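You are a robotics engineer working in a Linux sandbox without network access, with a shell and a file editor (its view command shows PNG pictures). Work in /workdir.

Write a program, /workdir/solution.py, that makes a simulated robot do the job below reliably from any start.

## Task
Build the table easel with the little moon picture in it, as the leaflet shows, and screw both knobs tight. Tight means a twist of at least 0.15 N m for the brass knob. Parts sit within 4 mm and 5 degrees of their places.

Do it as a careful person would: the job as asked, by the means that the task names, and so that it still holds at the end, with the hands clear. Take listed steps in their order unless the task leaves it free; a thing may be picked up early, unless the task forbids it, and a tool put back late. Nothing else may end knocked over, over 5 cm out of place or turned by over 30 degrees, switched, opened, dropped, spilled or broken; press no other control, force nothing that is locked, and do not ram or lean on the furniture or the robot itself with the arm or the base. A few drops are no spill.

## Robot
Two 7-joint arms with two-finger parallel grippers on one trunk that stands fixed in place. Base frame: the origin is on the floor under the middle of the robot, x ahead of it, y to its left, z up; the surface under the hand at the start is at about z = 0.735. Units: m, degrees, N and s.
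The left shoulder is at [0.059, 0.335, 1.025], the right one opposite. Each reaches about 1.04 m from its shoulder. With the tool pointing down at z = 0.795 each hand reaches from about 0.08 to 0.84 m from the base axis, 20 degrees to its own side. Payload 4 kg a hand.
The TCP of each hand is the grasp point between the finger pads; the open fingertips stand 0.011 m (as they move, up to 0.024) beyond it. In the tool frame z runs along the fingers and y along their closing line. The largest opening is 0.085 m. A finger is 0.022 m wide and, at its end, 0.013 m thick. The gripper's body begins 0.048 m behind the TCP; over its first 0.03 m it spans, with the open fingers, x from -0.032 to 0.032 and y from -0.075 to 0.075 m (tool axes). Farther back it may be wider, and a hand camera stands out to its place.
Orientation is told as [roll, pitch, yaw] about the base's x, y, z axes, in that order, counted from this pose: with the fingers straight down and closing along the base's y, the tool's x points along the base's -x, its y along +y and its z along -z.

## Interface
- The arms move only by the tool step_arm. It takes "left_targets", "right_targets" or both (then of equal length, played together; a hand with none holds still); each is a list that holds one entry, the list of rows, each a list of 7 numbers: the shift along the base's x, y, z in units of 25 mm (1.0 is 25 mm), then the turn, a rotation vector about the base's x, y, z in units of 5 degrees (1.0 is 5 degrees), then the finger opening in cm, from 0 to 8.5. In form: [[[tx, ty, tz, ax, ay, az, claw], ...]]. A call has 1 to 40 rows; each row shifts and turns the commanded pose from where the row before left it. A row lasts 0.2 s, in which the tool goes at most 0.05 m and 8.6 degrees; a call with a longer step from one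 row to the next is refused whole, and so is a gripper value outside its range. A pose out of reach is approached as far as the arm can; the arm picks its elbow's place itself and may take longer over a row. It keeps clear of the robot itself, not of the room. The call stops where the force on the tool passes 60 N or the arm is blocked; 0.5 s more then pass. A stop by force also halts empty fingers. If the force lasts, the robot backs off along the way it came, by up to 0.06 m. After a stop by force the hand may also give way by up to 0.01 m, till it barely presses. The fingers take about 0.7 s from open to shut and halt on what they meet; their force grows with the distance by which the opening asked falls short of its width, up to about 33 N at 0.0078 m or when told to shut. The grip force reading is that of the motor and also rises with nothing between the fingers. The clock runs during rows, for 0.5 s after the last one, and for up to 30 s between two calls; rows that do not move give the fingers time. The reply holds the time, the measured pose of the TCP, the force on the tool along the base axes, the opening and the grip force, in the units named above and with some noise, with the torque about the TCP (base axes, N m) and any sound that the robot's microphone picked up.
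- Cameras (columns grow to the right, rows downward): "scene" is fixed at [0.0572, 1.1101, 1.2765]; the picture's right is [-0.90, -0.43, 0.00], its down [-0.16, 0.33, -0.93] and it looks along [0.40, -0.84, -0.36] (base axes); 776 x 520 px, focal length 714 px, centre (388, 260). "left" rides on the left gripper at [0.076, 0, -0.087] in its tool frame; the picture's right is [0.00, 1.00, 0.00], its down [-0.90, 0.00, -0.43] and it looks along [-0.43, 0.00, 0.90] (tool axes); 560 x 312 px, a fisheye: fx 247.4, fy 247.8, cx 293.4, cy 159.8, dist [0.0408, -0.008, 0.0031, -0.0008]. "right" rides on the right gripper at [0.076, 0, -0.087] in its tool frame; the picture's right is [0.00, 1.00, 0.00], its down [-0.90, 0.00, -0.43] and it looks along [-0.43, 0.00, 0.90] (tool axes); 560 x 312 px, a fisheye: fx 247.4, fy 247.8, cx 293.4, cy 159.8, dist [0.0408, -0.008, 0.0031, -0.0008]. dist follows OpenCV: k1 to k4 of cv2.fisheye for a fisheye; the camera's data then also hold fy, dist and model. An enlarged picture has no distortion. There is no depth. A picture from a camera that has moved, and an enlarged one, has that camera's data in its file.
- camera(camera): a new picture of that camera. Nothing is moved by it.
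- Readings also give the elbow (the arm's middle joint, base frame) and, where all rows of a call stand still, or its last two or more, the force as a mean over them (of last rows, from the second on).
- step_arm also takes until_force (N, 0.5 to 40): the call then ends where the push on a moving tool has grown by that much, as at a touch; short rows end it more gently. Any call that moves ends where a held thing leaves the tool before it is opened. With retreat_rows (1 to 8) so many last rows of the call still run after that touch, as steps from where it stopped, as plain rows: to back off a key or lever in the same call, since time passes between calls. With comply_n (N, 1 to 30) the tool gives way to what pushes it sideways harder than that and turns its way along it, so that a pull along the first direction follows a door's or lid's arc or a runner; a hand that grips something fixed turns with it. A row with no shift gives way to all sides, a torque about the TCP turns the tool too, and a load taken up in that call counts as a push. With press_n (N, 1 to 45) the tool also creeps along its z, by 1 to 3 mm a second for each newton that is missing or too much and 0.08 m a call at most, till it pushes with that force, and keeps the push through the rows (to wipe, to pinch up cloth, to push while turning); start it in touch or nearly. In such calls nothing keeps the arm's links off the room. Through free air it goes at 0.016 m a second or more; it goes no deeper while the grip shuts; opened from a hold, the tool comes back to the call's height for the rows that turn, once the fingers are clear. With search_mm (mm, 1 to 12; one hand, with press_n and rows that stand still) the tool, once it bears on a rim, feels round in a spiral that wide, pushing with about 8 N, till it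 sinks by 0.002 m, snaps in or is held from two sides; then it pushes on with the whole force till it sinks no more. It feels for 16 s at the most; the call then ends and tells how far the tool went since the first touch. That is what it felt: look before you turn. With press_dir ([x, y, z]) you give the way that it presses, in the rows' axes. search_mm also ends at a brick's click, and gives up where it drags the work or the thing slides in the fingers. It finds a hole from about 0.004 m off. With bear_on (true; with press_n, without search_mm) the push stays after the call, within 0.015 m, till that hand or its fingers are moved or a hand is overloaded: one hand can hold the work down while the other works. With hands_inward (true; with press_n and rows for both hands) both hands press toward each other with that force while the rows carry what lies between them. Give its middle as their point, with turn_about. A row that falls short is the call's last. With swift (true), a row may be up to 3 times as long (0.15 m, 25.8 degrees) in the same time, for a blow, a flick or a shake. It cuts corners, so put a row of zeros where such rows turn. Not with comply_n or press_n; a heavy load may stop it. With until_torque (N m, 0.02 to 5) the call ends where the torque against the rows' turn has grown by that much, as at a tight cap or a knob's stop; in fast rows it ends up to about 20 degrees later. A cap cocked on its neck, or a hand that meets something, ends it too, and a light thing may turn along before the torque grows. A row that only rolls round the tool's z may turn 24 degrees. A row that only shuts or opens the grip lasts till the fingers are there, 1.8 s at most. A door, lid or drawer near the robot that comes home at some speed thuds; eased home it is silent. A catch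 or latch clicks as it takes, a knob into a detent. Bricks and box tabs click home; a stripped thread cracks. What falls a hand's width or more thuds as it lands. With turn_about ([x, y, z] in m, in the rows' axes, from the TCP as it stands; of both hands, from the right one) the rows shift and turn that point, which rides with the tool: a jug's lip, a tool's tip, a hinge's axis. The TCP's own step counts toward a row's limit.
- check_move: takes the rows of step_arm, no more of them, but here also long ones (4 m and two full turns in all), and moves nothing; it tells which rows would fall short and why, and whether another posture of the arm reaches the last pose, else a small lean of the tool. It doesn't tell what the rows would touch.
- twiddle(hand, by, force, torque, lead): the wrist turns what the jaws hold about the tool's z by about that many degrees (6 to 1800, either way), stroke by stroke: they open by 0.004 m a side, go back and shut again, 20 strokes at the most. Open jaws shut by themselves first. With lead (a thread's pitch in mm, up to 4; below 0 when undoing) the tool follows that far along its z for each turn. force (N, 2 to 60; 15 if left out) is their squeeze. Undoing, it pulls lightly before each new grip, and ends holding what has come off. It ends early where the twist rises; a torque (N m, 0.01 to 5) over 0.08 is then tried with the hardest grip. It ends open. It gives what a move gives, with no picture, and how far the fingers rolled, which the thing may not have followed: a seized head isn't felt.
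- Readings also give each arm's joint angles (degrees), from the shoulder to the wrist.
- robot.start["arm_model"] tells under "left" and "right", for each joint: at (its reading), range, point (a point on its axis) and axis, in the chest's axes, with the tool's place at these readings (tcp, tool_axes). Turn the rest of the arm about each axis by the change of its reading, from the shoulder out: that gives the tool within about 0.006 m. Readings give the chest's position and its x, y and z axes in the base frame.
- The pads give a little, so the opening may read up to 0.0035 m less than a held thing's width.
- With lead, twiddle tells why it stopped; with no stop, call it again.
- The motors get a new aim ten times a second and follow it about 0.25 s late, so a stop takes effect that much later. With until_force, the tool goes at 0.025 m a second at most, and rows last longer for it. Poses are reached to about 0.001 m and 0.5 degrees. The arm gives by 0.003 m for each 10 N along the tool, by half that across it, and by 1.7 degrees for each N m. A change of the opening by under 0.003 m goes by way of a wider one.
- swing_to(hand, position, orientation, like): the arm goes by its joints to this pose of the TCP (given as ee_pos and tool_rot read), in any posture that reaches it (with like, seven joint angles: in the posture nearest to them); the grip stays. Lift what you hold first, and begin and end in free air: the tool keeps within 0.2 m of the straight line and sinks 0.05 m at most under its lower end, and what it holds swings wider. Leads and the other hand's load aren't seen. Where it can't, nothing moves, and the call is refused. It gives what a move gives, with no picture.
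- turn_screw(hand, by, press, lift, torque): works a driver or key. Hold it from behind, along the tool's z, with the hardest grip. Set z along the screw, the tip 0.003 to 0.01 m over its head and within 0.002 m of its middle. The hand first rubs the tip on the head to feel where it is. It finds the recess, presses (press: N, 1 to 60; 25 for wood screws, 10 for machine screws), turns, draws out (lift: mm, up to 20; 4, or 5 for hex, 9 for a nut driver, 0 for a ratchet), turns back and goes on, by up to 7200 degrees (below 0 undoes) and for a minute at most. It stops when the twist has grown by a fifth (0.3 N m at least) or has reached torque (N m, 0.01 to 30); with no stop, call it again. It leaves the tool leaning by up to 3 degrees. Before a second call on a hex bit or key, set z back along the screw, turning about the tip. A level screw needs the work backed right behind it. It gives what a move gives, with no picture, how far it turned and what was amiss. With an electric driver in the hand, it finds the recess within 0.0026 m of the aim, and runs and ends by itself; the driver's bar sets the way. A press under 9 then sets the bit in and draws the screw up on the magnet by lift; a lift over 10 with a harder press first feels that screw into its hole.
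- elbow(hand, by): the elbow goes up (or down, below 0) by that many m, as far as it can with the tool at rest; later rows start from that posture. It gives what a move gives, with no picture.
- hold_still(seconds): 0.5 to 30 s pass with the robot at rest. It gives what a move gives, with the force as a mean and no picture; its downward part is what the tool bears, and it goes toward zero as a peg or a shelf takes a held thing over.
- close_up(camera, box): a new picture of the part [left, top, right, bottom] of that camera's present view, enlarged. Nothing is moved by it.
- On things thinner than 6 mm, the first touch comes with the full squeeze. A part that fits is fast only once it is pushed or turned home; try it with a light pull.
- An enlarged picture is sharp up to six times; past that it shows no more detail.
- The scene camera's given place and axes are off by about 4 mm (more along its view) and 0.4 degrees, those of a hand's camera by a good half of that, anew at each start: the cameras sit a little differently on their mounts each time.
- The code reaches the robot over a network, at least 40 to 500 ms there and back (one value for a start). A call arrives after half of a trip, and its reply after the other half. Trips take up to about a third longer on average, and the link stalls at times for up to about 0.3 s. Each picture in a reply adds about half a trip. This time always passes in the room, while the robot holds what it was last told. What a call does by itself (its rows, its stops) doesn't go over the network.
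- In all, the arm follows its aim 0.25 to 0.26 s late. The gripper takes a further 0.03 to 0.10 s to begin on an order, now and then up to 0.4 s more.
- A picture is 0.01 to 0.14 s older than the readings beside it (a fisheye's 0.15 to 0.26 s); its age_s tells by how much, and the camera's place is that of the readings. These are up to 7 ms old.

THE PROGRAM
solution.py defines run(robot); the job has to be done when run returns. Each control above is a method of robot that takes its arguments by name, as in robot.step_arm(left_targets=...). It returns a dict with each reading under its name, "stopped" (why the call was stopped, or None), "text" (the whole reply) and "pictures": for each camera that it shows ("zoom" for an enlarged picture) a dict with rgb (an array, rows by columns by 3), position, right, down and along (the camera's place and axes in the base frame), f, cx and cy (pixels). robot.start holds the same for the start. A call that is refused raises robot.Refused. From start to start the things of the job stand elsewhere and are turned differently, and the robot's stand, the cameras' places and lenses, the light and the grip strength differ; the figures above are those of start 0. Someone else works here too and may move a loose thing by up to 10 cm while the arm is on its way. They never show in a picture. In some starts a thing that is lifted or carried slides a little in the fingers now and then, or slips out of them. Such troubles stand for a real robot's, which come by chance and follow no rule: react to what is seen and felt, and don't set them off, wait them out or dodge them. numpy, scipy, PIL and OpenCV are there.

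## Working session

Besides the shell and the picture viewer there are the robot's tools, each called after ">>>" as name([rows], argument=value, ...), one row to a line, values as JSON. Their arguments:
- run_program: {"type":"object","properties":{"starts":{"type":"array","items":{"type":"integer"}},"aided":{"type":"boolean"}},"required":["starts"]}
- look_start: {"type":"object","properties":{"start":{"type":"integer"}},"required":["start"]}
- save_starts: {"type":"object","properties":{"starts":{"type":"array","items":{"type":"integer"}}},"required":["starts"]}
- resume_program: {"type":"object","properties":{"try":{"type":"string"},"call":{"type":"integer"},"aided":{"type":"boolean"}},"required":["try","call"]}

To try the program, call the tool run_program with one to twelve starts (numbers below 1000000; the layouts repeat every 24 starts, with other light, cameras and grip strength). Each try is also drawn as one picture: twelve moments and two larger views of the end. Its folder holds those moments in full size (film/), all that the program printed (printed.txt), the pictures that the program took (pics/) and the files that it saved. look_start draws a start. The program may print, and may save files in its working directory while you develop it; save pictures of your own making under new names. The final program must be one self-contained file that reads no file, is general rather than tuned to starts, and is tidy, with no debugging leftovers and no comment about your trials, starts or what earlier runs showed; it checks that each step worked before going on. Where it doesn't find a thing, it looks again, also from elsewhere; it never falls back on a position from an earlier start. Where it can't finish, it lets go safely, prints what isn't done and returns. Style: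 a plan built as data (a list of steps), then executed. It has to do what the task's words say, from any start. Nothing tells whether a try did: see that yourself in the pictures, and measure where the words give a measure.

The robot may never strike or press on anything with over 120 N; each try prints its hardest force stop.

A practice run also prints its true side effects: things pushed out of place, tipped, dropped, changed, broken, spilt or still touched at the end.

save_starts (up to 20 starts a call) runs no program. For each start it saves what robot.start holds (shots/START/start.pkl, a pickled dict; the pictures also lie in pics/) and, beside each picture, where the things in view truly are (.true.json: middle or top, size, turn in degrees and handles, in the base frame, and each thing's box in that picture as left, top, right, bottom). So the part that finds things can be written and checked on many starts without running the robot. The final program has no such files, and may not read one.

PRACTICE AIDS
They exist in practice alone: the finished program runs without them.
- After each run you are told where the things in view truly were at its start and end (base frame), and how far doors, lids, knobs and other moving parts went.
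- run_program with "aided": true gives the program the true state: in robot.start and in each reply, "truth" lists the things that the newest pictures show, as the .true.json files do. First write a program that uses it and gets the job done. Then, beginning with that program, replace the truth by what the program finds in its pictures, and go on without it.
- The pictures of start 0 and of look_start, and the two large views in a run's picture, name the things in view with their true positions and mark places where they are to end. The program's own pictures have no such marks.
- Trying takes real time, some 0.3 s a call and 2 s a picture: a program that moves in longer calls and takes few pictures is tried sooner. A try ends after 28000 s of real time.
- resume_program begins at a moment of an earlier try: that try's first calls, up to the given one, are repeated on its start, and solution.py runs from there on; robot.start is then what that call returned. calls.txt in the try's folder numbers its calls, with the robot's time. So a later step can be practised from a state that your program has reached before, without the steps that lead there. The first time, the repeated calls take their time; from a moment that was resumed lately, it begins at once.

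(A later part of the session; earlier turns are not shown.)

```bash
cd /workdir/dev; export OMP_NUM_THREADS=1; timeout 500 python3 kcp.py 040_start30 379; cat kall.sh; sed -n 60,110p kin.py | cut -c1-200
```

```text
FAIL LOW-51 [there is no way to move the top bar] LOW-51 [there is no way to move the top bar] LOW-51 [there is no way to move the top bar] LOW-51 [there is no way to move the top bar] cpu400
#!/bin/bash
export OMP_NUM_THREADS=1 OPENBLAS_NUM_THREADS=1
cd /workdir/dev; echo "${@:2}" | tr ' ' '\n' | xargs -P2 -I{} timeout ${TMO:-150} python3 $1 {} 2>&1 | cut -c1-330
        if t['name'] in NM:
            sh,off=NM[t['name']]; work.parts.append(Part(sh,on_table(c[0],c[1],t['yaw']+(90 if sh is MAST else 0))@sh.rest@shift(*-np.array(off))))
        elif 'foot_top_z' in t and t['name'] not in('leaflet','picture holder'):
            work.room+=Boxes([on_table(c[0],c[1],t['yaw'])],[(t['size'][0]/2+.012,t['size'][1]/2+.012,t['foot_top_z'][1]-TABLE_Z+.02)])
    find_holder(work,[])
    if jig: jig(work)
    for arm in work.arms:
        work.go(arm,viewpoint(np.array([0.55,0.22*arm.side,TABLE_Z]),0.45,0,0,90*arm.side)); work.go(arm,viewpoint(np.array([0.5,0.25*arm.side,TABLE_Z]),0.45,0,0,180))
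    for arm in work.arms:
        arm.park=G['park_pose'](work,arm) if 'park_pose' in G else viewpoint(np.array([work.edge+0.15,0.28*arm.side,TABLE_Z]),0.45,-45*arm.side,12,180); work.park(arm)
Workplace.picture=lambda self,arm,subjects=():DV(arm)
Workplace.refit=lambda self,*a,**k:True
G['support']=lambda *a,**k:(1,1)
G['overhang']=lambda *a:0
G['confirm']=lambda work,arm,part,in_base,views:setattr(part,'local',in_base) or True
G['has_moved']=G['check_way_round']=G['lies_elsewhere']=lambda *a:False
G['find_fallen']=lambda work,part,views:part.put(part.shape.laid(part.pose)[1],None)
def _rd(work,arm,seated):
    for k in range(2): regrip(work,arm,seated,-STROKE); roll(work,arm,STROKE-arm.wrist)
G['run_down']=_rd
_pick=pick_up
def pick(work,move):
    work.robot.want=move.grip.width; part=move.part
    p=part.pose@move.grip.pose; q=move.target@move.grip.pose
    work.note.append('%s:%s%d/%d'%(part.shape.name.split()[-1][:3],move.arm.name[0].upper(),np.degrees(np.arccos(-p[2,2].clip(-1,1))),np.degrees(np.arccos(-q[2,2].clip(-1,1))))+('' if move.place is no
    return _pick(work,move)
G['pick_up']=pick
_feel=Workplace.feel
def feel(self,arm,goal,force,pace=.005,**o):
    if pace==.0007: goal=goal@shift(z=-.006)
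    return _feel(self,arm,goal,force,pace,**o) or (.006 if pace==.002 else 0)
Workplace.feel=feel
_po=picture_offset
def po(work,arm):
    _po(work,arm); work.robot.want=.015; work.note.append('ctr'); return 0.005*(work.note.count('ctr')==1)
G['picture_offset']=po
def sim(s,jig=None):
    r=Fake(pickle.load(open(f'/workdir/shots/{s}/start.pkl','rb'))); work=r.work=Workplace(r); work.note=[]; t0=time.time(); res='ok'; n=0
    try:
        setup(work,layout(s),jig)
        while (st:=first(st for st in PLAN if not st.done(work))):
            n+=1; st.action(work,*st.arguments)
            if n>22: raise Trouble('loop')
        clear_hands(work)
    except Exception as e: res='FAIL %s <%s>'%(e,'/'.join(f.name for f in traceback.extract_tb(e.__traceback__)[1:]))
    print(s,res,' '.join(work.note),'sw%d el%d t%d cpu%d'%(r.swings,r.elbows,r.clock,time.time()-t0),flush=True); return work
if __name__=='__main__':
    for s in map(int,sys.argv[1:]): sim(s)
```

```bash
cd /workdir/dev; export OMP_NUM_THREADS=1; cat why.py | head -40; cat > z8.py <<'E'
from kcp import *
w=from_cp('040_start30',379); p=w.one(BAR); B=w.one(BASE)
for a in w.arms: a.bounds=WIDE_JOINTS
H=shifting_holds(w,p); h=H[0]; print(h.arm.name,rl.fmt(h.grip.pose),h.cost)
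picks=picking(p.pose,h.grip,h.rise); obs=w.obstacles(h.arm,p)
for q in picks: print(rl.fmt(q),h.arm.strain(q),h.arm.bends(q).round())
f=route(h.arm,h.arm.pose,h.arm.joints,picks[0],hand_boxes(OPEN),obs+p.boxes()); print('route',bool(f),hand_boxes(OPEN).at(picks[0]).gap(obs+p.boxes()))
if f:
    path=[pose for a,b in zip(picks,picks[1:]) for pose in glide(a,b)]
    print(rehearse(h.arm,f[1],path,hand_boxes(h.grip.width),obs,0))
    t=h.arm.follow(f[1],path,h.arm.bounds); print(t is not None and [round(h.arm.link_boxes(s).gap(obs,.05)*1e3,1) for s in t])
t0=time.time(); print(first(tumbles(w,p)) is not None, time.time()-t0)
E
python3 z8.py
```

```text
from rl import *
import collections
def ftool(p):
    sw,tw=swing_twist(p); return '(%d,%d,%d lean%d az%d tw%d)'%(*p[:3,3]*1e3,np.degrees(np.linalg.norm(sw)),heading(p[:3,2]),tw)
def why_follow(arm,joints,path):
    for k,g in enumerate(path):
        tr=arm.follow(joints,[g],arm.bounds)
        if tr is None: return 'row %d/%d %s j=%s'%(k,len(path),'slack' if arm.slack(g)<0 else 'joint',joints.round().astype(int))
        joints=tr[0]
def blocker(work,arm,part,grip,poses):
    h=hand_boxes(min(OPEN,grip.width+.008))+finger_boxes(grip.width)
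    things=[('room',work.room),('arm',work.other(arm).boxes())]+[(p.shape.name,p.boxes()) for p in work.parts if not p.rides(part)]
    return '+'.join(n for n,b in things if min(h.at(p).gap(b) for p in poses)<=.0004)
def explain(work,part,grips,tgts,way,rise,n=4):
      for arm in work.arms:
        ob=work.obstacles(arm,part); load=work.load(part); C=collections.Counter(); shown=0
        for gi,grip in enumerate(grips):
          for t in tgts:
            picks,puts=picking(part.pose,grip,rise),placing(t,grip,way)
            if max(map(arm.strain,picks))>99: C['pick '+('reach' if min(map(arm.slack,picks))<.004 else 'strain')]+=1; continue
            if not room_to_open(arm,grip,picks,ob): C['pick '+blocker(work,arm,part,grip,picks)]+=1; continue
            if hand_boxes(grip.width+.008).at(grip.pose).gap(load)<=0: C['self']+=1; continue
            if max(map(arm.strain,puts))>99: C['put '+('reach' if min(map(arm.slack,puts))<.004 else 'strain')]+=1; continue
            if not room_to_open(arm,grip,puts,ob): C['put '+blocker(work,arm,part,grip,puts)]+=1; continue
            C['static ok']+=1
            if shown<n:
                shown+=1; f=route(arm,arm.pose,arm.joints,picks[0],hand_boxes(OPEN),ob+load.at(part.pose))
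                if not f: print('   ',gi,'no route to pick',ftool(picks[0]),hand_boxes(OPEN).at(picks[0]).gap(ob),[why_follow(arm,arm.joints,glide(arm.pose,picks[0],lw)) for lw in(0,1)]); continue
                j=arm.follow(f[1],picks[1:],arm.bounds); j=j[-1] if j else f[1]
                g=route(arm,picks[-1],j,puts[0],hand_boxes(grip.width)+load.at(inverse(grip.pose)),ob)
                print('   ',gi,'pick j',j.round(),ftool(puts[0]),'carry',g and g[1].round(), '' if g else [why_follow(arm,j,glide(picks[-1],puts[0],lw)) for lw in(0,1)], g and why_follow(arm,g[1],[p for a,b in zip(puts,puts[1:]) for p in glide(a,b)]))
        print(arm.name,arm.joints.round(),dict(C))
def explain_mount(work,fitting,part):
    print('base',work.one(BASE).pose[:2,3],heading(work.one(BASE).pose[:3,0]),part.shape.name,part.pose[:2,3])
    for place in fitting.places:
        if not any(place is p.place for p in work.parts): explain(work,part,MOUNTING_GRIPS[part.shape],targets(fitting,work.one(BASE).pose,place),fitting.way,fitting.rise*Z)
right (77.9 -7.5 -2.3 | 0.0 68.0 -180.0) 2.7585976401114958
(602.5 -90.8 789.3 | -179.0 -68.0 88.0) 0.22783553963862344 [ 84.  75.  72. 150.]
(603.4 -35.1 766.9 | -179.0 -68.0 88.0) 0.23042440513935725 [ 82.  81.  69. 151.]
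(603.4 -35.1 806.9 | -179.0 -68.0 88.0) 0.2222702300998982 [ 85.  80.  70. 148.]
route True 0.03306659675110721
[ -7.642  67.367 -14.594  84.206 -70.033  60.126 145.185]
[50.0, 50.0, 50.0, 50.0]
True 0.24567937850952148
```

```bash
cd /workdir/dev; export OMP_NUM_THREADS=1; cat > z8.py <<'E'
from kcp import *
w=from_cp('040_start30',379); p=w.one(BAR); B=w.one(BASE)
for a in w.arms: a.bounds=WIDE_JOINTS
for h,stance in tumbles(w,p):
    sites=list(itertools.islice(free_sites(w,p,stance,ALL_ROUND),240)); print(len(sites),rl.fmt(stance))
    picks=picking(p.pose,h.grip,h.rise); obs=w.obstacles(h.arm,p); laden=hand_boxes(h.grip.width)+w.load(p).at(inverse(h.grip.pose))
    print('gap lifted',laden.at(picks[-1]).gap(obs))
    f=route(h.arm,h.arm.pose,h.arm.joints,picks[0],hand_boxes(OPEN),obs+p.boxes()); n=0
    for s in sites:
        puts=placing(s,h.grip,[LIFT*stance[2,:3]])
        if room_to_open(h.arm,h.grip,puts,obs):
            with p.supposed_at(s): lead=first(tumbles(w,p)) is not None
            g=route(h.arm,picks[-1],f[1],puts[0],laden,obs); n+=1
            print(why.ftool(puts[0]),lead,bool(g))
            if n>12: break
E
timeout 300 python3 z8.py
```

```text
240 (595.4 -37.2 805.0 | 89.0 -90.0 0.0)
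gap lifted 0.01004723455587779
(604,-85,894 lean21 az-91 tw-91) True False
(589,-79,894 lean21 az-1 tw-1) False False
(603,-74,894 lean21 az88 tw88) False False
(611,-92,894 lean21 az-31 tw-31) False False
(596,-92,894 lean21 az58 tw58) False False
(569,-99,894 lean21 az-1 tw-1) False False
(597,-107,894 lean21 az-61 tw-61) True False
(609,-99,894 lean21 az-1 tw-1) False False
(591,-112,894 lean21 az-31 tw-31) False False
(623,-94,894 lean21 az88 tw88) False False
(657,-87,894 lean21 az-61 tw-61) True False
(611,-106,894 lean21 az28 tw28) False False
(610,-92,894 lean21 az118 tw118) False False
```

```bash
cd /workdir; python3 - <<'E'
import sys; sys.path.insert(0,'dev')
from sub import sub
sub('src/50_handling.py','''    """The changes of pose by which a part is taken up; one that has caught on the easel is levelled and drawn off."""
    if caught_at(work, part.shape, part.pose) is None:
        return [shift(z=height if part.carrier or part.shape.lies_flat(part.pose) else 0.04)]
    seat, axis = work.one(BASE).pose @ SEAT, part.pose[:3, 2]
''','''    """The changes of pose by which a part is taken up.

    One that lies under the leaning easel is drawn out; one that has caught on its way in is levelled and drawn off.
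    """
    base = work.one(BASE)
    if caught_at(work, part.shape, part.pose) is None:
        rise = shift(z=height if part.carrier or part.shape.lies_flat(part.pose) else 0.04)
        behind = not part.rides(base) and apply(inverse(base.pose), part.middle)[1] > 0.02
        if behind and part.boxes().at(shift(z=0.12)).gap(work.load(base).at(base.pose)) < MARGIN:
            return [rise, shift(*base.pose[:3, 1] * 0.04) @ rise]
        return [rise]
    seat, axis = base.pose @ SEAT, part.pose[:3, 2]
''')
sub('src/50_handling.py','''    if part.carrier is None and len(rise) == 1 and raised < min(lying, 0) - 2 * MM:''','''    if part.carrier is None and caught_at(work, part.shape, part.pose) is None and raised < min(lying, 0) - 2 * MM:''')
E
cd dev; export OMP_NUM_THREADS=1; timeout 100 python3 z8.py;  timeout 300 python3 kcp.py 040_start30 379
```

```text
240 (595.4 -37.2 805.0 | 89.0 -90.0 0.0)
gap lifted 0.023696440838173582
(604,-85,894 lean21 az-91 tw-91) True True
(589,-79,894 lean21 az-1 tw-1) False True
(603,-74,894 lean21 az88 tw88) False True
(611,-92,894 lean21 az-31 tw-31) False True
(596,-92,894 lean21 az58 tw58) False True
(569,-99,894 lean21 az-1 tw-1) False True
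(597,-107,894 lean21 az-61 tw-61) True True
(609,-99,894 lean21 az-1 tw-1) False True
(591,-112,894 lean21 az-31 tw-31) False True
(623,-94,894 lean21 az88 tw88) False True
(657,-87,894 lean21 az-61 tw-61) True True
(611,-106,894 lean21 az28 tw28) False True
(610,-92,894 lean21 az118 tw118) False True
ok bar:R68/21*(-5,-256,93) bar:R31/57*(85,-50,89) bar:R0/10 kno:L0/10 kno:L20/20*(-91,23,0) kno:L0/10 hol:L30/30*(146,10,0) ctr ctr cpu14
```

```bash
cd /workdir/dev; export OMP_NUM_THREADS=1; time ./kall.sh kin.py $(seq 0 19) | cut -c1-60 | sort -n | awk '{printf "%s %s; ", $1,$2}'
```

```text
reply =; /tmp/all.py:1016: UserWarning:; 0 ok; 1 ok; 2 ok; 3 ok; 4 ok; 5 ok; 6 ok; 7 ok; 8 ok; 9 ok; 10 ok; 11 ok; 12 ok; 13 ok; 14 ok; 15 ok; 16 ok; 17 ok; 18 ok; 19 ok; 
real	3m9.165s
user	6m8.728s
sys	0m2.721s
```

```bash
cd /workdir; cat > dev/exp_d.txt <<'E'
def _disturb(work):
    review(work)
    picture = work.one(PICTURE)
    o = picture_offset(work, work.arm_at(picture.middle[1])); print('offset before', round(o * 1e3, 1), work.robot.n)
    _state['dist'] = True
    work.park(work.arm_at(picture.middle[1]))
    slide_picture(work, (0.005 if work.robot.n % 2 else -0.005) - o)
_po = picture_offset
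def picture_offset(work, arm):
    o = _po(work, arm); print('  offset', round(o * 1e3, 1), 'call', work.robot.n); return o
PLAN.insert(len(PLAN) - 1, Step('disturb', _disturb, (), lambda w: 'dist' in _state))
E
sed -n 80,140p dev/tail.py | grep -n -i "_LAST\|def run\|PLAN" ; sed -i 's/_dice.uniform(0.45, 1.0)/_dice.uniform(0.1, 0.75 if part.shape is MAST else 1.0)/' dev/exp_drop.txt; ./build.sh dev "MOST_TRIES=9" "$(cat dev/exp_drop.txt)" "$(cat dev/exp_d.txt)"; tail -5 solution.py; cd dev; (TMO=400 nohup ./kall.sh kf.py $(seq 0 71) > /tmp/kf.out 2>&1 &)
```

```text
28:def run(robot):
29:    global PLAN, Workplace
31:    steps = [_checkpointed(k, s) for k, s in enumerate(PLAN)]
38:    PLAN[:] = steps[:_LAST]
44:        PLAN[:] = [Step('experiment', exp, (), lambda w: 'done' in _state)]
49:_LAST = None
    slide_picture(work, (0.005 if work.robot.n % 2 else -0.005) - o)
_po = picture_offset
def picture_offset(work, arm):
    o = _po(work, arm); print('  offset', round(o * 1e3, 1), 'call', work.robot.n); return o
PLAN.insert(len(PLAN) - 1, Step('disturb', _disturb, (), lambda w: 'dist' in _state))
```

>>> run_program(starts=[97,98,99,100,101,102,103,104,107,108,109,111], aided=true)

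```text
start 97: the program ran to its end; ended at 1577 s after 781 calls; force stops 0; side effects: easel knob0 was dropped, not set down; easel ledge was dropped, not set down; easel bar was dropped, not set down; picture: runs/041_start97/film.png
truly, at the start (base frame, m): easel base middle [0.403, -0.025, 0.761], turned 71.0 degrees; easel mast middle [0.443, 0.101, 0.742], turned -92.0 degrees; easel mast middle [0.471, 0.151, 0.742], turned -92.0 degrees; easel ledge middle [0.424, -0.192, 0.744], turned -19.0 degrees; easel top bar middle [0.409, -0.34, 0.744], turned -32.0 degrees; little moon picture middle [0.657, 0.184, 0.798], turned -102.0 degrees; brass knob middle [0.511, 0.314, 0.744], turned 115.0 degrees; brass knob middle [0.37, 0.206, 0.744], turned 175.0 degrees; leaflet middle [0.627, -0.2, 0.868], turned -90.0 degrees; picture holder middle [0.657, 0.184, 0.75], turned -102.0 degrees; sealed silver metallic bottle middle [0.47, 0.42, 0.786], turned -90.0 degrees; sealed gold glitter bottle middle [0.38, 0.41, 0.793], turned -90.0 degrees; wide chip brush middle [0.547, 0.451, 0.751], turned 0.0 degrees; caddy handle middle [0.47, 0.49, 0.791], turned 90.0 degrees; narrow chip brush middle [0.615, 0.451, 0.751], turned 0.0 degrees; brush rest middle [0.595, 0.461, 0.743], turned -90.0 degrees
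truly, at the end (base frame, m): easel base middle [0.4, -0.022, 0.761], turned 73.0 degrees; easel mast middle [0.39, -0.072, 0.839], turned 73.0 degrees; easel mast middle [0.42, 0.023, 0.839], turned 163.0 degrees; easel ledge middle [0.421, -0.029, 0.795], turned 73.0 degrees; easel top bar middle [0.4, -0.022, 0.909], turned 73.0 degrees; little moon picture middle [0.418, -0.028, 0.853], turned 73.0 degrees; brass knob middle [0.521, 0.395, 0.744], turned -167.0 degrees; brass knob middle [0.37, 0.206, 0.744], turned 175.0 degrees; sealed gold glitter bottle middle [0.38, 0.41, 0.793], turned -90.0 degrees; sealed silver metallic bottle middle [0.47, 0.42, 0.786], turned -90.0 degrees; caddy handle middle [0.47, 0.49, 0.791], turned 90.0 degrees; sealed base coat jar middle [0.39, 0.49, 0.772], turned -90.0 degrees; leaflet middle [0.627, -0.2, 0.868], turned -90.0 degrees; wide chip brush middle [0.558, 0.456, 0.751], turned 1.0 degrees; narrow chip brush middle [0.615, 0.451, 0.751], turned 0.0 degrees; brush rest middle [0.595, 0.462, 0.743], turned -90.0 degrees
truly, parts that move: right window handle turns from 0 (shut) to 90 (open) degrees: 0 at the start, 0 to 0 on the way, 0 at the end
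find the table
find the parts
put in the first mast
  TEST DROP mast 12 31
  the mast slipped out of the fingers
put in the first mast
put in the second mast
slide the ledge down the masts
  TEST DROP ledge 10 20
  the ledge slipped out of the fingers
slide the ledge down the masts
slide the ledge down the masts
stand the picture on the ledge
stand the picture on the ledge
put the top bar on the studs
  TEST DROP top bar 14 22
  the top bar slipped out of the fingers
put the top bar on the studs
put the top bar on the studs
put the first knob on its stud
  TEST DROP knob 7 19
  the knob slipped out of the fingers
put the first knob on its stud
  the knob is not in sight
put the first knob on its stud
  the knob is not in sight
put the first knob on its stud
  the knob is not in sight
put the first knob on its stud
  the knob is not in sight
put the first knob on its stud
  the knob is not in sight
put the first knob on its stud
  the knob is not in sight
put the first knob on its stud
  the fingers did not close on the knob as they should
put the first knob on its stud
  the knob is not in sight
not done: put the first knob on its stud; screw the first knob tight; put the second knob on its stud; screw the second knob tight; put the picture holder back; disturb; see that the picture stands in the middle

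start 98: the program ran to its end; ended at 2003 s after 741 calls; force stops 0; side effects: easel mast1 on the floor; picture: runs/041_start98/film.png
truly, at the start (base frame, m): easel base middle [0.658, 0.024, 0.761], turned 150.0 degrees; easel mast middle [0.756, 0.15, 0.742], turned -87.0 degrees; easel mast middle [0.746, 0.195, 0.742], turned -84.0 degrees; easel ledge middle [0.661, -0.121, 0.744], turned -3.0 degrees; easel top bar middle [0.68, -0.27, 0.744], turned 157.0 degrees; little moon picture middle [0.913, 0.173, 0.798], turned -96.0 degrees; brass knob middle [0.645, 0.351, 0.744], turned -135.0 degrees; brass knob middle [0.616, 0.277, 0.744], turned -123.0 degrees; sealed gold glitter bottle middle [0.63, 0.46, 0.793], turned -90.0 degrees; sealed silver metallic bottle middle [0.72, 0.47, 0.786], turned -90.0 degrees; sealed base coat jar middle [0.64, 0.54, 0.772], turned -90.0 degrees
truly, at the end (base frame, m): easel base middle [0.645, 0.04, 0.761], turned 90.0 degrees; easel mast middle [0.756, 0.15, 0.742], turned -87.0 degrees; easel mast middle [-0.26, 0.825, 0.007], turned 36.0 degrees; easel ledge middle [0.661, -0.121, 0.744], turned -3.0 degrees; easel top bar middle [0.68, -0.27, 0.744], turned 157.0 degrees; little moon picture middle [0.913, 0.173, 0.798], turned -96.0 degrees; brass knob middle [0.645, 0.351, 0.744], turned -135.0 degrees; brass knob middle [0.616, 0.277, 0.744], turned -123.0 degrees; sealed gold glitter bottle middle [0.63, 0.46, 0.793], turned -90.0 degrees; sealed silver metallic bottle middle [0.72, 0.47, 0.786], turned -90.0 degrees; caddy handle middle [0.72, 0.54, 0.791], turned 90.0 degrees; sealed base coat jar middle [0.64, 0.54, 0.772], turned -90.0 degrees; wide chip brush middle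 [0.797, 0.501, 0.751], turned 0.0 degrees; leaflet middle [0.877, -0.15, 0.868], turned -90.0 degrees; round mirror bezel middle [0.47, -0.585, 0.742], turned 90.0 degrees; narrow chip brush middle [0.865, 0.501, 0.751], turned 0.0 degrees
find the table
find the parts
set the base within reach
put in the first mast
  TEST DROP mast 17 26
  the mast slipped out of the fingers
put in the first mast
  the mast is not in sight
put in the first mast
  the mast is not in sight
put in the first mast
  there is no room to grip the mast
put in the first mast
  the fingers did not close on the mast as they should
put in the first mast
  the mast is not in sight
put in the first mast
  the mast is not in sight
put in the first mast
  the mast is no longer where it was
put in the first mast
  the mast is not in sight
not done: put in the first mast; put in the second mast; slide the ledge down the masts; stand the picture on the ledge; put the top bar on the studs; put the first knob on its stud; screw the first knob tight; put the second knob on its stud; screw the second knob tight; disturb; see that the picture stands in the middle

start 99: the program ran to its end; ended at 1587 s after 663 calls; force stops 0; side effects: easel ledge was dropped, not set down; easel bar was dropped, not set down; easel knob0 was dropped, not set down; picture: runs/041_start99/film.png
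truly, at the start (base frame, m): easel base middle [0.518, -0.025, 0.761], turned 90.0 degrees; easel mast middle [0.516, 0.101, 0.742], turned -96.0 degrees; easel mast middle [0.556, 0.148, 0.742], turned -85.0 degrees; easel ledge middle [0.518, -0.234, 0.744], turned -9.0 degrees; easel top bar middle [0.505, -0.319, 0.744], turned 170.0 degrees; little moon picture middle [0.733, 0.178, 0.798], turned -84.0 degrees; brass knob middle [0.487, 0.28, 0.744], turned 75.0 degrees; brass knob middle [0.577, 0.207, 0.744], turned -175.0 degrees; sealed gold glitter bottle middle [0.48, 0.41, 0.793], turned -90.0 degrees; sealed silver metallic bottle middle [0.57, 0.42, 0.786], turned -90.0 degrees; caddy handle middle [0.57, 0.49, 0.791], turned 90.0 degrees; leaflet middle [0.727, -0.2, 0.868], turned -90.0 degrees; sealed base coat jar middle [0.49, 0.49, 0.772], turned -90.0 degrees; wide chip brush middle [0.647, 0.451, 0.751], turned 0.0 degrees; picture holder middle [0.733, 0.178, 0.75], turned -84.0 degrees; narrow chip brush middle [0.715, 0.451, 0.751], turned 0.0 degrees
truly, at the end (base frame, m): easel base middle [0.518, -0.027, 0.761], turned 91.0 degrees; easel mast middle [0.523, 0.023, 0.839], turned -179.0 degrees; easel mast middle [0.524, -0.077, 0.839], turned -89.0 degrees; easel ledge middle [0.54, -0.027, 0.794], turned 91.0 degrees; easel top bar middle [0.518, -0.027, 0.909], turned 91.0 degrees; little moon picture middle [0.536, -0.028, 0.853], turned 91.0 degrees; brass knob middle [0.154, -0.088, 0.055], turned 82.0 degrees; brass knob middle [0.577, 0.207, 0.744], turned -175.0 degrees; sealed gold glitter bottle middle [0.48, 0.41, 0.793], turned -90.0 degrees; sealed silver metallic bottle middle [0.57, 0.42, 0.786], turned -90.0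 degrees; caddy handle middle [0.57, 0.49, 0.791], turned 90.0 degrees; sealed base coat jar middle [0.49, 0.49, 0.772], turned -90.0 degrees; wide chip brush middle [0.647, 0.451, 0.751], turned 0.0 degrees; leaflet middle [0.727, -0.2, 0.868], turned -90.0 degrees; narrow chip brush middle [0.715, 0.451, 0.751], turned 0.0 degrees; brush rest middle [0.695, 0.461, 0.743], turned -90.0 degrees
find the table
find the parts
put in the first mast
  TEST DROP mast 10 39
  the mast slipped out of the fingers
put in the first mast
put in the second mast
put in the second mast
slide the ledge down the masts
  the ledge slipped out of the fingers
slide the ledge down the masts
  TEST DROP ledge 10 21
  the ledge slipped out of the fingers
slide the ledge down the masts
stand the picture on the ledge
put the top bar on the studs
  TEST DROP top bar 11 19
  the top bar slipped out of the fingers
put the top bar on the studs
put the first knob on its stud
  TEST DROP knob 16 17
  the knob slipped out of the fingers
put the first knob on its stud
  the knob is not in sight
put the first knob on its stud
  the knob is not in sight
put the first knob on its stud
  the knob is not in sight
put the first knob on its stud
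  the knob is not in sight
put the first knob on its stud
  the knob is not in sight
put the first knob on its stud
  the knob is not in sight
put the first knob on its stud
  the knob is not in sight
put the first knob on its stud
  the knob is not in sight
not done: put the first knob on its stud; screw the first knob tight; put the second knob on its stud; screw the second knob tight; disturb; see that the picture stands in the middle

start 100: the program ran to its end; ended at 1508 s after 803 calls; force stops 0; side effects: easel bar was dropped, not set down; easel knob0 was dropped, not set down; easel ledge was dropped, not set down; picture: runs/041_start100/film.png
truly, at the start (base frame, m): easel base middle [0.582, -0.068, 0.761], turned -1.0 degrees; easel mast middle [0.591, 0.037, 0.742], turned -82.0 degrees; easel mast middle [0.58, 0.089, 0.742], turned -93.0 degrees; easel ledge middle [0.559, -0.188, 0.744], turned -6.0 degrees; easel top bar middle [0.573, -0.422, 0.744], turned 37.0 degrees; little moon picture middle [0.758, 0.088, 0.798], turned -102.0 degrees; brass knob middle [0.643, 0.191, 0.744], turned -143.0 degrees; brass knob middle [0.744, 0.228, 0.744], turned -174.0 degrees; sealed gold glitter bottle middle [0.53, 0.36, 0.793], turned -90.0 degrees; leaflet middle [0.777, -0.25, 0.868], turned -90.0 degrees; sealed silver metallic bottle middle [0.62, 0.37, 0.786], turned -90.0 degrees; picture holder middle [0.758, 0.088, 0.75], turned -102.0 degrees; caddy handle middle [0.62, 0.44, 0.791], turned 90.0 degrees; sealed base coat jar middle [0.54, 0.44, 0.772], turned -90.0 degrees; wide chip brush middle [0.697, 0.401, 0.751], turned 0.0 degrees
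truly, at the end (base frame, m): easel base middle [0.578, -0.065, 0.761], turned -5.0 degrees; easel mast middle [0.627, -0.074, 0.839], turned 175.0 degrees; easel mast middle [0.528, -0.067, 0.839], turned -6.0 degrees; easel ledge middle [0.577, -0.086, 0.795], turned -4.0 degrees; easel top bar middle [0.578, -0.065, 0.909], turned -4.0 degrees; little moon picture middle [0.578, -0.083, 0.853], turned -4.0 degrees; brass knob middle [0.53, -0.051, 0.926], turned -158.0 degrees; brass knob middle [0.629, -0.059, 0.926], turned -20.0 degrees; sealed gold glitter bottle middle [0.53, 0.36, 0.793], turned -90.0 degrees; caddy handle middle [0.62, 0.44, 0.791], turned 90.0 degrees; sealed silver metallic bottle middle [0.62, 0.37, 0.786], turned -90.0 degrees; sealed base coat jar middle [0.54, 0.44, 0.772], turned -90.0 degrees; wide chip brush middle [0.697, 0.401, 0.751], turned 0.0 degrees; leaflet middle [0.777, -0.25, 0.868], turned -90.0 degrees; brush rest middle [0.745, 0.412, 0.743], turned -90.0 degrees; narrow chip brush middle [0.765, 0.401, 0.751], turned 0.0 degrees
find the table
find the parts
put in the first mast
  TEST DROP mast 8 17
  the mast slipped out of the fingers
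put in the first mast
  there is no room to grip the mast
put in the first mast
  there is no room to grip the mast
put in the first mast
put in the first mast
put in the second mast
slide the ledge down the masts
  TEST DROP ledge 4 12
  the ledge slipped out of the fingers
slide the ledge down the masts
slide the ledge down the masts
stand the picture on the ledge
stand the picture on the ledge
put the top bar on the studs
  TEST DROP top bar 13 18
  the top bar slipped out of the fingers
put the top bar on the studs
put the top bar on the studs
put the first knob on its stud
  TEST DROP knob 5 8
  the knob slipped out of the fingers
put the first knob on its stud
screw the first knob tight
put the second knob on its stud
put the second knob on its stud
put the second knob on its stud
screw the second knob tight
put the picture holder back
disturb
  offset 0.7 call 766
offset before 0.7 766
see that the picture stands in the middle
  offset 3.8 call 784
see that the picture stands in the middle
  offset 0.6 call 802

start 101: the program ran to its end; ended at 478 s after 199 calls; force stops 0; side effects: none; picture: runs/041_start101/film.png
truly, at the start (base frame, m): easel base middle [0.625, 0.119, 0.761], turned -94.0 degrees; easel mast middle [0.662, 0.245, 0.742], turned -85.0 degrees; easel mast middle [0.641, 0.301, 0.742], turned -96.0 degrees; easel ledge middle [0.582, -0.066, 0.744], turned -90.0 degrees; easel top bar middle [0.654, -0.141, 0.744], turned -99.0 degrees; little moon picture middle [0.828, 0.334, 0.798], turned -65.0 degrees; brass knob middle [0.514, 0.167, 0.744], turned 64.0 degrees; brass knob middle [0.568, 0.359, 0.744], turned 80.0 degrees; sealed gold glitter bottle middle [0.58, 0.56, 0.793], turned -90.0 degrees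; sealed silver metallic bottle middle [0.67, 0.57, 0.786], turned -90.0 degrees; sealed base coat jar middle [0.59, 0.64, 0.772], turned -90.0 degrees; caddy handle middle [0.67, 0.64, 0.791], turned 90.0 degrees; wide chip brush middle [0.747, 0.601, 0.751], turned 0.0 degrees; picture holder middle [0.828, 0.334, 0.75], turned -65.0 degrees; narrow chip brush middle [0.815, 0.601, 0.751], turned 0.0 degrees; leaflet middle [0.812, -0.007, 0.868], turned -91.0 degrees
truly, at the end (base frame, m): easel base middle [0.615, 0.12, 0.761], turned 91.0 degrees; easel mast middle [0.621, 0.071, 0.839], turned -179.0 degrees; easel mast middle [0.626, 0.213, 0.742], turned -97.0 degrees; easel ledge middle [0.582, -0.066, 0.744], turned -90.0 degrees; easel top bar middle [0.654, -0.141, 0.744], turned -99.0 degrees; little moon picture middle [0.828, 0.334, 0.798], turned -65.0 degrees; brass knob middle [0.514, 0.167, 0.744], turned 64.0 degrees; brass knob middle [0.568, 0.359, 0.744], turned 80.0 degrees; sealed gold glitter bottle middle [0.58, 0.56, 0.793], turned -90.0 degrees; round mirror bezel middle [0.42, -0.485, 0.742], turned 90.0 degrees; sealed silver metallic bottle middle [0.67, 0.57, 0.786], turned -90.0 degrees; long gold ray middle [0.505, -0.579, 0.742], turned 3.0 degrees; caddy handle middle [0.67, 0.64, 0.791], turned 90.0 degrees; picture holder middle [0.828, 0.334, 0.75], turned -65.0 degrees; sealed base coat jar middle [0.59, 0.64, 0.772], turned -90.0 degrees; long gold ray middle [0.505, -0.632, 0.742], turned -2.0 degrees
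find the table
find the parts
set the base within reach
put in the first mast
  TEST DROP mast 5 17
  the mast slipped out of the fingers
put in the first mast
put in the second mast
  there is no way to move the mast
put in the second mast
  there is no way to move the mast
put in the second mast
  there is no way to move the mast
put in the second mast
  there is no way to move the mast
put in the second mast
  there is no way to move the mast
put in the second mast
  there is no way to move the mast
put in the second mast
  there is no way to move the mast
put in the second mast
  there is no way to move the mast
put in the second mast
  there is no way to move the mast
not done: put in the second mast; slide the ledge down the masts; stand the picture on the ledge; put the top bar on the studs; put the first knob on its stud; screw the first knob tight; put the second knob on its stud; screw the second knob tight; disturb; see that the picture stands in the middle

start 102: the program ran to its end; ended at 1656 s after 891 calls; force stops 0; side effects: easel bar was dropped, not set down; easel ledge was dropped, not set down; picture: runs/041_start102/film.png
truly, at the start (base frame, m): easel base middle [0.667, 0.03, 0.761], turned -91.0 degrees; easel mast middle [0.666, 0.168, 0.742], turned -78.0 degrees; easel mast middle [0.694, 0.252, 0.742], turned -72.0 degrees; easel ledge middle [0.668, -0.107, 0.744], turned -179.0 degrees; easel top bar middle [0.648, -0.215, 0.744], turned 131.0 degrees; little moon picture middle [0.869, 0.269, 0.798], turned -64.0 degrees; brass knob middle [0.727, 0.384, 0.744], turned -94.0 degrees; brass knob middle [0.815, 0.157, 0.744], turned 129.0 degrees; leaflet middle [0.877, -0.1, 0.868], turned -90.0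 degrees
truly, at the end (base frame, m): easel base middle [0.639, 0.044, 0.761], turned 84.0 degrees; easel mast middle [0.64, -0.006, 0.839], turned 83.0 degrees; easel mast middle [0.649, 0.093, 0.839], turned -97.0 degrees; easel ledge middle [0.66, 0.042, 0.794], turned 84.0 degrees; easel top bar middle [0.639, 0.045, 0.909], turned 84.0 degrees; little moon picture middle [0.657, 0.042, 0.853], turned 85.0 degrees; brass knob middle [0.624, -0.004, 0.926], turned -158.0 degrees; brass knob middle [0.634, 0.095, 0.926], turned -178.0 degrees; sealed gold glitter bottle middle [0.63, 0.51, 0.793], turned -90.0 degrees; sealed silver metallic bottle middle [0.72, 0.52, 0.786], turned -90.0 degrees; caddy handle middle [0.72, 0.59, 0.791], turned 90.0 degrees; sealed base coat jar middle [0.64, 0.59, 0.772], turned -90.0 degrees; round mirror bezel middle [0.47, -0.535, 0.742], turned 90.0 degrees; wide chip brush middle [0.797, 0.551, 0.751], turned 0.0 degrees; picture holder middle [0.87, 0.27, 0.75], turned -63.0 degrees; leaflet middle [0.877, -0.1, 0.868], turned -90.0 degrees
truly, parts that move: left window handle turns from 0 (shut) to 90 (open) degrees: 0 at the start, 0 to 0 on the way, 0 at the end
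find the table
find the parts
set the base within reach
put in the first mast
  TEST DROP mast 9 18
  the mast slipped out of the fingers
put in the first mast
put in the second mast
  the mast slipped out of the fingers
put in the second mast
slide the ledge down the masts
slide the ledge down the masts
  TEST DROP ledge 7 14
  the ledge slipped out of the fingers
slide the ledge down the masts
slide the ledge down the masts
stand the picture on the ledge
  the picture holder slipped out of the fingers
stand the picture on the ledge
stand the picture on the ledge
put the top bar on the studs
  TEST DROP top bar 8 15
  the top bar slipped out of the fingers
put the top bar on the studs
put the first knob on its stud
  TEST DROP knob 3 19
  the knob slipped out of the fingers
put the first knob on its stud
put the first knob on its stud
put the first knob on its stud
screw the first knob tight
put the second knob on its stud
put the second knob on its stud
screw the second knob tight
put the picture holder back
disturb
  offset 0.6 call 847
offset before 0.6 847
see that the picture stands in the middle
  offset -6.2 call 869
see that the picture stands in the middle
  offset 0.3 call 890

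start 103: the program ran to its end; ended at 1701 s after 764 calls; force stops 0; side effects: easel ledge was dropped, not set down; easel bar was dropped, not set down; easel knob0 was dropped, not set down; picture: runs/041_start103/film.png
truly, at the start (base frame, m): easel base middle [0.548, 0.005, 0.761], turned -92.0 degrees; easel mast middle [0.592, 0.149, 0.742], turned -86.0 degrees; easel mast middle [0.563, 0.186, 0.742], turned -91.0 degrees; easel ledge middle [0.566, -0.14, 0.744], turned 8.0 degrees; easel top bar middle [0.587, -0.325, 0.744], turned 135.0 degrees; little moon picture middle [0.745, 0.211, 0.798], turned -92.0 degrees; brass knob middle [0.502, 0.321, 0.744], turned -169.0 degrees; brass knob middle [0.757, 0.36, 0.744], turned 17.0 degrees; leaflet middle [0.777, -0.15, 0.868], turned -90.0 degrees; sealed gold glitter bottle middle [0.53, 0.46, 0.793], turned -90.0 degrees; sealed silver metallic bottle middle [0.62, 0.47, 0.786], turned -90.0 degrees; sealed base coat jar middle [0.54, 0.54, 0.772], turned -90.0 degrees; caddy handle middle [0.62, 0.54, 0.791], turned 90.0 degrees
truly, at the end (base frame, m): easel base middle [0.545, -0.001, 0.761], turned 89.0 degrees; easel mast middle [0.55, -0.051, 0.839], turned -92.0 degrees; easel mast middle [0.552, 0.048, 0.839], turned -1.0 degrees; easel ledge middle [0.567, -0.002, 0.795], turned 89.0 degrees; easel top bar middle [0.545, -0.002, 0.909], turned 90.0 degrees; little moon picture middle [0.564, -0.002, 0.853], turned 90.0 degrees; brass knob middle [0.536, 0.048, 0.926], turned -3.0 degrees; brass knob middle [0.534, -0.051, 0.926], turned 162.0 degrees; sealed gold glitter bottle middle [0.53, 0.46, 0.793], turned -90.0 degrees; sealed silver metallic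 bottle middle [0.62, 0.47, 0.786], turned -90.0 degrees; caddy handle middle [0.62, 0.54, 0.791], turned 90.0 degrees; sealed base coat jar middle [0.54, 0.54, 0.772], turned -90.0 degrees; wide chip brush middle [0.697, 0.501, 0.751], turned 0.0 degrees; leaflet middle [0.777, -0.15, 0.868], turned -90.0 degrees; picture holder middle [0.745, 0.211, 0.75], turned -92.0 degrees; round mirror bezel middle [0.37, -0.585, 0.742], turned 90.0 degrees
truly, parts that move: left window handle turns from 0 (shut) to 90 (open) degrees: 0 at the start, 0 to 0 on the way, 0 at the end
find the table
find the parts
set the base within reach
put in the first mast
  TEST DROP mast 4 17
  the mast slipped out of the fingers
put in the first mast
put in the second mast
put in the second mast
slide the ledge down the masts
slide the ledge down the masts
  TEST DROP ledge 5 19
  the ledge slipped out of the fingers
slide the ledge down the masts
stand the picture on the ledge
put the top bar on the studs
  TEST DROP top bar 11 17
  the top bar slipped out of the fingers
put the top bar on the studs
put the top bar on the studs
  the top bar is the other way round
put the top bar on the studs
put the top bar on the studs
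put the first knob on its stud
  TEST DROP knob 16 18
  the knob slipped out of the fingers
put the first knob on its stud
put the first knob on its stud
screw the first knob tight
put the second knob on its stud
put the second knob on its stud
screw the second knob tight
disturb
  offset 0.5 call 725
offset before 0.5 725
see that the picture stands in the middle
  offset -4.7 call 744
see that the picture stands in the middle
  offset -0.3 call 762

start 104: the program ran to its end; ended at 1350 s after 703 calls; force stops 0; side effects: easel ledge was dropped, not set down; easel knob0 was dropped, not set down; picture: runs/041_start104/film.png
truly, at the start (base frame, m): easel base middle [0.513, -0.047, 0.761], turned -108.0 degrees; easel mast middle [0.544, 0.107, 0.742], turned -91.0 degrees; easel mast middle [0.565, 0.185, 0.742], turned -103.0 degrees; easel ledge middle [0.499, -0.354, 0.744], turned -14.0 degrees; easel top bar middle [0.516, -0.249, 0.744], turned -171.0 degrees; little moon picture middle [0.727, 0.223, 0.798], turned -118.0 degrees; brass knob middle [0.463, 0.31, 0.744], turned 77.0 degrees; brass knob middle [0.671, 0.106, 0.744], turned -19.0 degrees; sealed gold glitter bottle middle [0.48, 0.41, 0.793], turned -90.0 degrees; sealed silver metallic bottle middle [0.57, 0.42, 0.786], turned -90.0 degrees; caddy handle middle [0.57, 0.49, 0.791], turned 90.0 degrees; sealed base coat jar middle [0.49, 0.49, 0.772], turned -90.0 degrees; leaflet middle [0.729, -0.179, 0.868], turned -89.0 degrees; wide chip brush middle [0.647, 0.451, 0.751], turned 0.0 degrees; picture holder middle [0.727, 0.223, 0.75], turned -118.0 degrees; narrow chip brush middle [0.715, 0.451, 0.751], turned 0.0 degrees
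truly, at the end (base frame, m): easel base middle [0.503, -0.042, 0.761], turned 77.0 degrees; easel mast middle [0.497, -0.091, 0.839], turned -103.0 degrees; easel mast middle [0.519, 0.006, 0.839], turned -103.0 degrees; easel ledge middle [0.524, -0.046, 0.795], turned 77.0 degrees; easel top bar middle [0.502, -0.041, 0.909], turned 77.0 degrees; little moon picture middle [0.521, -0.047, 0.853], turned 77.0 degrees; brass knob middle [0.481, -0.087, 0.926], turned 139.0 degrees; brass knob middle [0.503, 0.009, 0.926], turned 24.0 degrees; sealed gold glitter bottle middle [0.48, 0.41, 0.793], turned -90.0 degrees; sealed silver metallic bottle middle [0.57, 0.42, 0.786], turned -90.0 degrees; caddy handle middle [0.57, 0.49, 0.791], turned 90.0 degrees; sealed base coat jar middle [0.49, 0.49, 0.772], turned -90.0 degrees; wide chip brush middle [0.647, 0.451, 0.751], turned 0.0 degrees; leaflet middle [0.729, -0.179, 0.868], turned -89.0 degrees; narrow chip brush middle [0.715, 0.451, 0.751], turned 0.0 degrees; brush rest middle [0.695, 0.462, 0.743], turned -90.0 degrees
truly, parts that move: right window handle turns from 0 (shut) to 90 (open) degrees: 0 at the start, 0 to 0 on the way, 0 at the end; left window handle turns from 0 (shut) to 90 (open) degrees: 0 at the start, 0 to 0 on the way, 0 at the end
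find the table
find the parts
set the base within reach
put in the first mast
  TEST DROP mast 7 19
  the mast slipped out of the fingers
put in the first mast
put in the second mast
put in the second mast
slide the ledge down the masts
  TEST DROP ledge 4 22
  the ledge slipped out of the fingers
slide the ledge down the masts
stand the picture on the ledge
put the top bar on the studs
  TEST DROP top bar 3 21
  the top bar slipped out of the fingers
put the top bar on the studs
put the first knob on its stud
  TEST DROP knob 9 19
  the knob slipped out of the fingers
put the first knob on its stud
screw the first knob tight
put the second knob on its stud
screw the second knob tight
disturb
  offset -1.3 call 641
offset before -1.3 641
see that the picture stands in the middle
  offset -5.9 call 660
see that the picture stands in the middle
  offset -5.2 call 680
see that the picture stands in the middle
  offset -1.2 call 701

start 107: the program ran to its end; ended at 2081 s after 709 calls; force stops 0; side effects: none; picture: runs/041_start107/film.png
truly, at the start (base frame, m): easel base middle [0.549, -0.004, 0.761], turned 88.0 degrees; easel mast middle [0.573, 0.15, 0.742], turned -87.0 degrees; easel mast middle [0.603, 0.188, 0.742], turned -92.0 degrees; easel ledge middle [0.578, -0.129, 0.744], turned -4.0 degrees; easel top bar middle [0.517, -0.276, 0.744], turned -86.0 degrees; little moon picture middle [0.748, 0.28, 0.798], turned -69.0 degrees; brass knob middle [0.647, 0.237, 0.744], turned 35.0 degrees; brass knob middle [0.668, 0.096, 0.744], turned -11.0 degrees; leaflet middle [0.777, -0.15, 0.868], turned -90.0 degrees; sealed gold glitter bottle middle [0.53, 0.46, 0.793], turned -90.0 degrees; picture holder middle [0.748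, 0.28, 0.75], turned -69.0 degrees; sealed silver metallic bottle middle [0.62, 0.47, 0.786], turned -90.0 degrees; caddy handle middle [0.62, 0.54, 0.791], turned 90.0 degrees; sealed base coat jar middle [0.54, 0.54, 0.772], turned -90.0 degrees; wide chip brush middle [0.697, 0.501, 0.751], turned 0.0 degrees; round mirror bezel middle [0.37, -0.585, 0.742], turned 90.0 degrees
truly, at the end (base frame, m): easel base middle [0.549, -0.001, 0.761], turned 87.0 degrees; easel mast middle [0.556, 0.048, 0.839], turned 177.0 degrees; easel mast middle [0.552, -0.051, 0.839], turned 177.0 degrees; easel ledge middle [0.57, -0.003, 0.794], turned 87.0 degrees; easel top bar middle [0.517, -0.276, 0.744], turned -86.0 degrees; little moon picture middle [0.631, 0.119, 0.779], turned -4.0 degrees; brass knob middle [0.647, 0.237, 0.744], turned 35.0 degrees; brass knob middle [0.668, 0.096, 0.744], turned -11.0 degrees; sealed gold glitter bottle middle [0.53, 0.46, 0.793], turned -90.0 degrees; sealed silver metallic bottle middle [0.62, 0.47, 0.786], turned -90.0 degrees; caddy handle middle [0.62, 0.54, 0.791], turned 90.0 degrees; sealed base coat jar middle [0.54, 0.54, 0.772], turned -90.0 degrees; wide chip brush middle [0.697, 0.501, 0.751], turned 0.0 degrees; picture holder middle [0.748, 0.28, 0.75], turned -69.0 degrees; leaflet middle [0.777, -0.15, 0.868], turned -90.0 degrees; round mirror bezel middle [0.37, -0.585, 0.742], turned 90.0 degrees
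find the table
find the parts
put in the first mast
  TEST DROP mast 6 17
  the mast slipped out of the fingers
put in the first mast
put in the first mast
put in the second mast
slide the ledge down the masts
slide the ledge down the masts
  the fingers did not close on the ledge as they should
slide the ledge down the masts
slide the ledge down the masts
  TEST DROP ledge 38 42
  the robot refused: the rows must be a list of 1 to 40 entries
slide the ledge down the masts
  the ledge slipped out of the fingers
slide the ledge down the masts
slide the ledge down the masts
stand the picture on the ledge
  the picture slipped out of the fingers
stand the picture on the ledge
  the picture is not in sight
stand the picture on the ledge
  the picture is not in sight
stand the picture on the ledge
  the picture is not in sight
stand the picture on the ledge
  the picture is not in sight
stand the picture on the ledge
  the picture is not in sight
stand the picture on the ledge
  the picture is not in sight
stand the picture on the ledge
  the picture is not in sight
stand the picture on the ledge
  the picture is not in sight
not done: stand the picture on the ledge; put the top bar on the studs; put the first knob on its stud; screw the first knob tight; put the second knob on its stud; screw the second knob tight; disturb; see that the picture stands in the middle

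start 108: the program ran to its end; ended at 1692 s after 874 calls; force stops 0; side effects: easel bar was dropped, not set down; easel ledge was dropped, not set down; easel knob0 was dropped, not set down; picture: runs/041_start108/film.png
truly, at the start (base frame, m): easel base middle [0.582, 0.013, 0.761], turned -87.0 degrees; easel mast middle [0.567, 0.131, 0.742], turned -83.0 degrees; easel mast middle [0.624, 0.177, 0.742], turned -91.0 degrees; easel ledge middle [0.569, -0.151, 0.744], turned 0.0 degrees; easel top bar middle [0.576, -0.263, 0.744], turned -172.0 degrees; little moon picture middle [0.726, 0.301, 0.798], turned -72.0 degrees; brass knob middle [0.474, -0.009, 0.744], turned -117.0 degrees; brass knob middle [0.736, 0.101, 0.744], turned -21.0 degrees; leaflet middle [0.777, -0.15, 0.868], turned -90.0 degrees; sealed gold glitter bottle middle [0.53, 0.46, 0.793], turned -90.0 degrees; picture holder middle [0.726, 0.301, 0.75], turned -72.0 degrees; sealed silver metallic bottle middle [0.62, 0.47, 0.786], turned -90.0 degrees; caddy handle middle [0.62, 0.54, 0.791], turned 90.0 degrees; sealed base coat jar middle [0.54, 0.54, 0.772], turned -90.0 degrees; wide chip brush middle [0.697, 0.501, 0.751], turned 0.0 degrees
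truly, at the end (base frame, m): easel base middle [0.553, 0.006, 0.761], turned 70.0 degrees; easel mast middle [0.541, -0.043, 0.839], turned -110.0 degrees; easel mast middle [0.575, 0.051, 0.839], turned 159.0 degrees; easel ledge middle [0.573, -0.002, 0.794], turned 70.0 degrees; easel top bar middle [0.552, 0.006, 0.909], turned 70.0 degrees; little moon picture middle [0.57, 0.001, 0.853], turned 70.0 degrees; brass knob middle [0.526, -0.037, 0.926], turned -149.0 degrees; brass knob middle [0.559, 0.056, 0.926], turned 167.0 degrees; sealed gold glitter bottle middle [0.53, 0.46, 0.793], turned -90.0 degrees; sealed silver metallic bottle middle [0.62, 0.47, 0.786], turned -90.0 degrees; caddy handle middle [0.62, 0.54, 0.791], turned 90.0 degrees; sealed base coat jar middle [0.54, 0.54, 0.772], turned -90.0 degrees; picture holder middle [0.725, 0.3, 0.75], turned -72.0 degrees; wide chip brush middle [0.697, 0.501, 0.751], turned 0.0 degrees; leaflet middle [0.778, -0.15, 0.868], turned -90.0 degrees; round mirror bezel middle [0.37, -0.585, 0.742], turned 90.0 degrees
truly, parts that move: left window handle turns from 0 (shut) to 90 (open) degrees: 0 at the start, 0 to 0 on the way, 0 at the end
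find the table
find the parts
set the base within reach
put in the first mast
  the mast is no longer where it was
put in the first mast
  TEST DROP mast 18 26
  the mast slipped out of the fingers
put in the first mast
put in the second mast
put in the second mast
slide the ledge down the masts
  TEST DROP ledge 9 20
  the ledge slipped out of the fingers
slide the ledge down the masts
slide the ledge down the masts
stand the picture on the ledge
put the top bar on the studs
  TEST DROP top bar 5 21
  the top bar slipped out of the fingers
put the top bar on the studs
  the top bar slipped out of the fingers
put the top bar on the studs
put the first knob on its stud
put the first knob on its stud
  TEST DROP knob 7 13
  the knob slipped out of the fingers
put the first knob on its stud
screw the first knob tight
  the knob does not sit down on the bar
screw the first knob tight
put the second knob on its stud
put the second knob on its stud
screw the second knob tight
disturb
  offset -0.9 call 829
offset before -0.9 829
see that the picture stands in the middle
  offset 3.9 call 849
see that the picture stands in the middle
  offset 1.9 call 873

start 109: the program ran to its end; ended at 1601 s after 736 calls; force stops 0; side effects: easel bar was dropped, not set down; easel ledge was dropped, not set down; easel knob0 was dropped, not set down; picture: runs/041_start109/film.png
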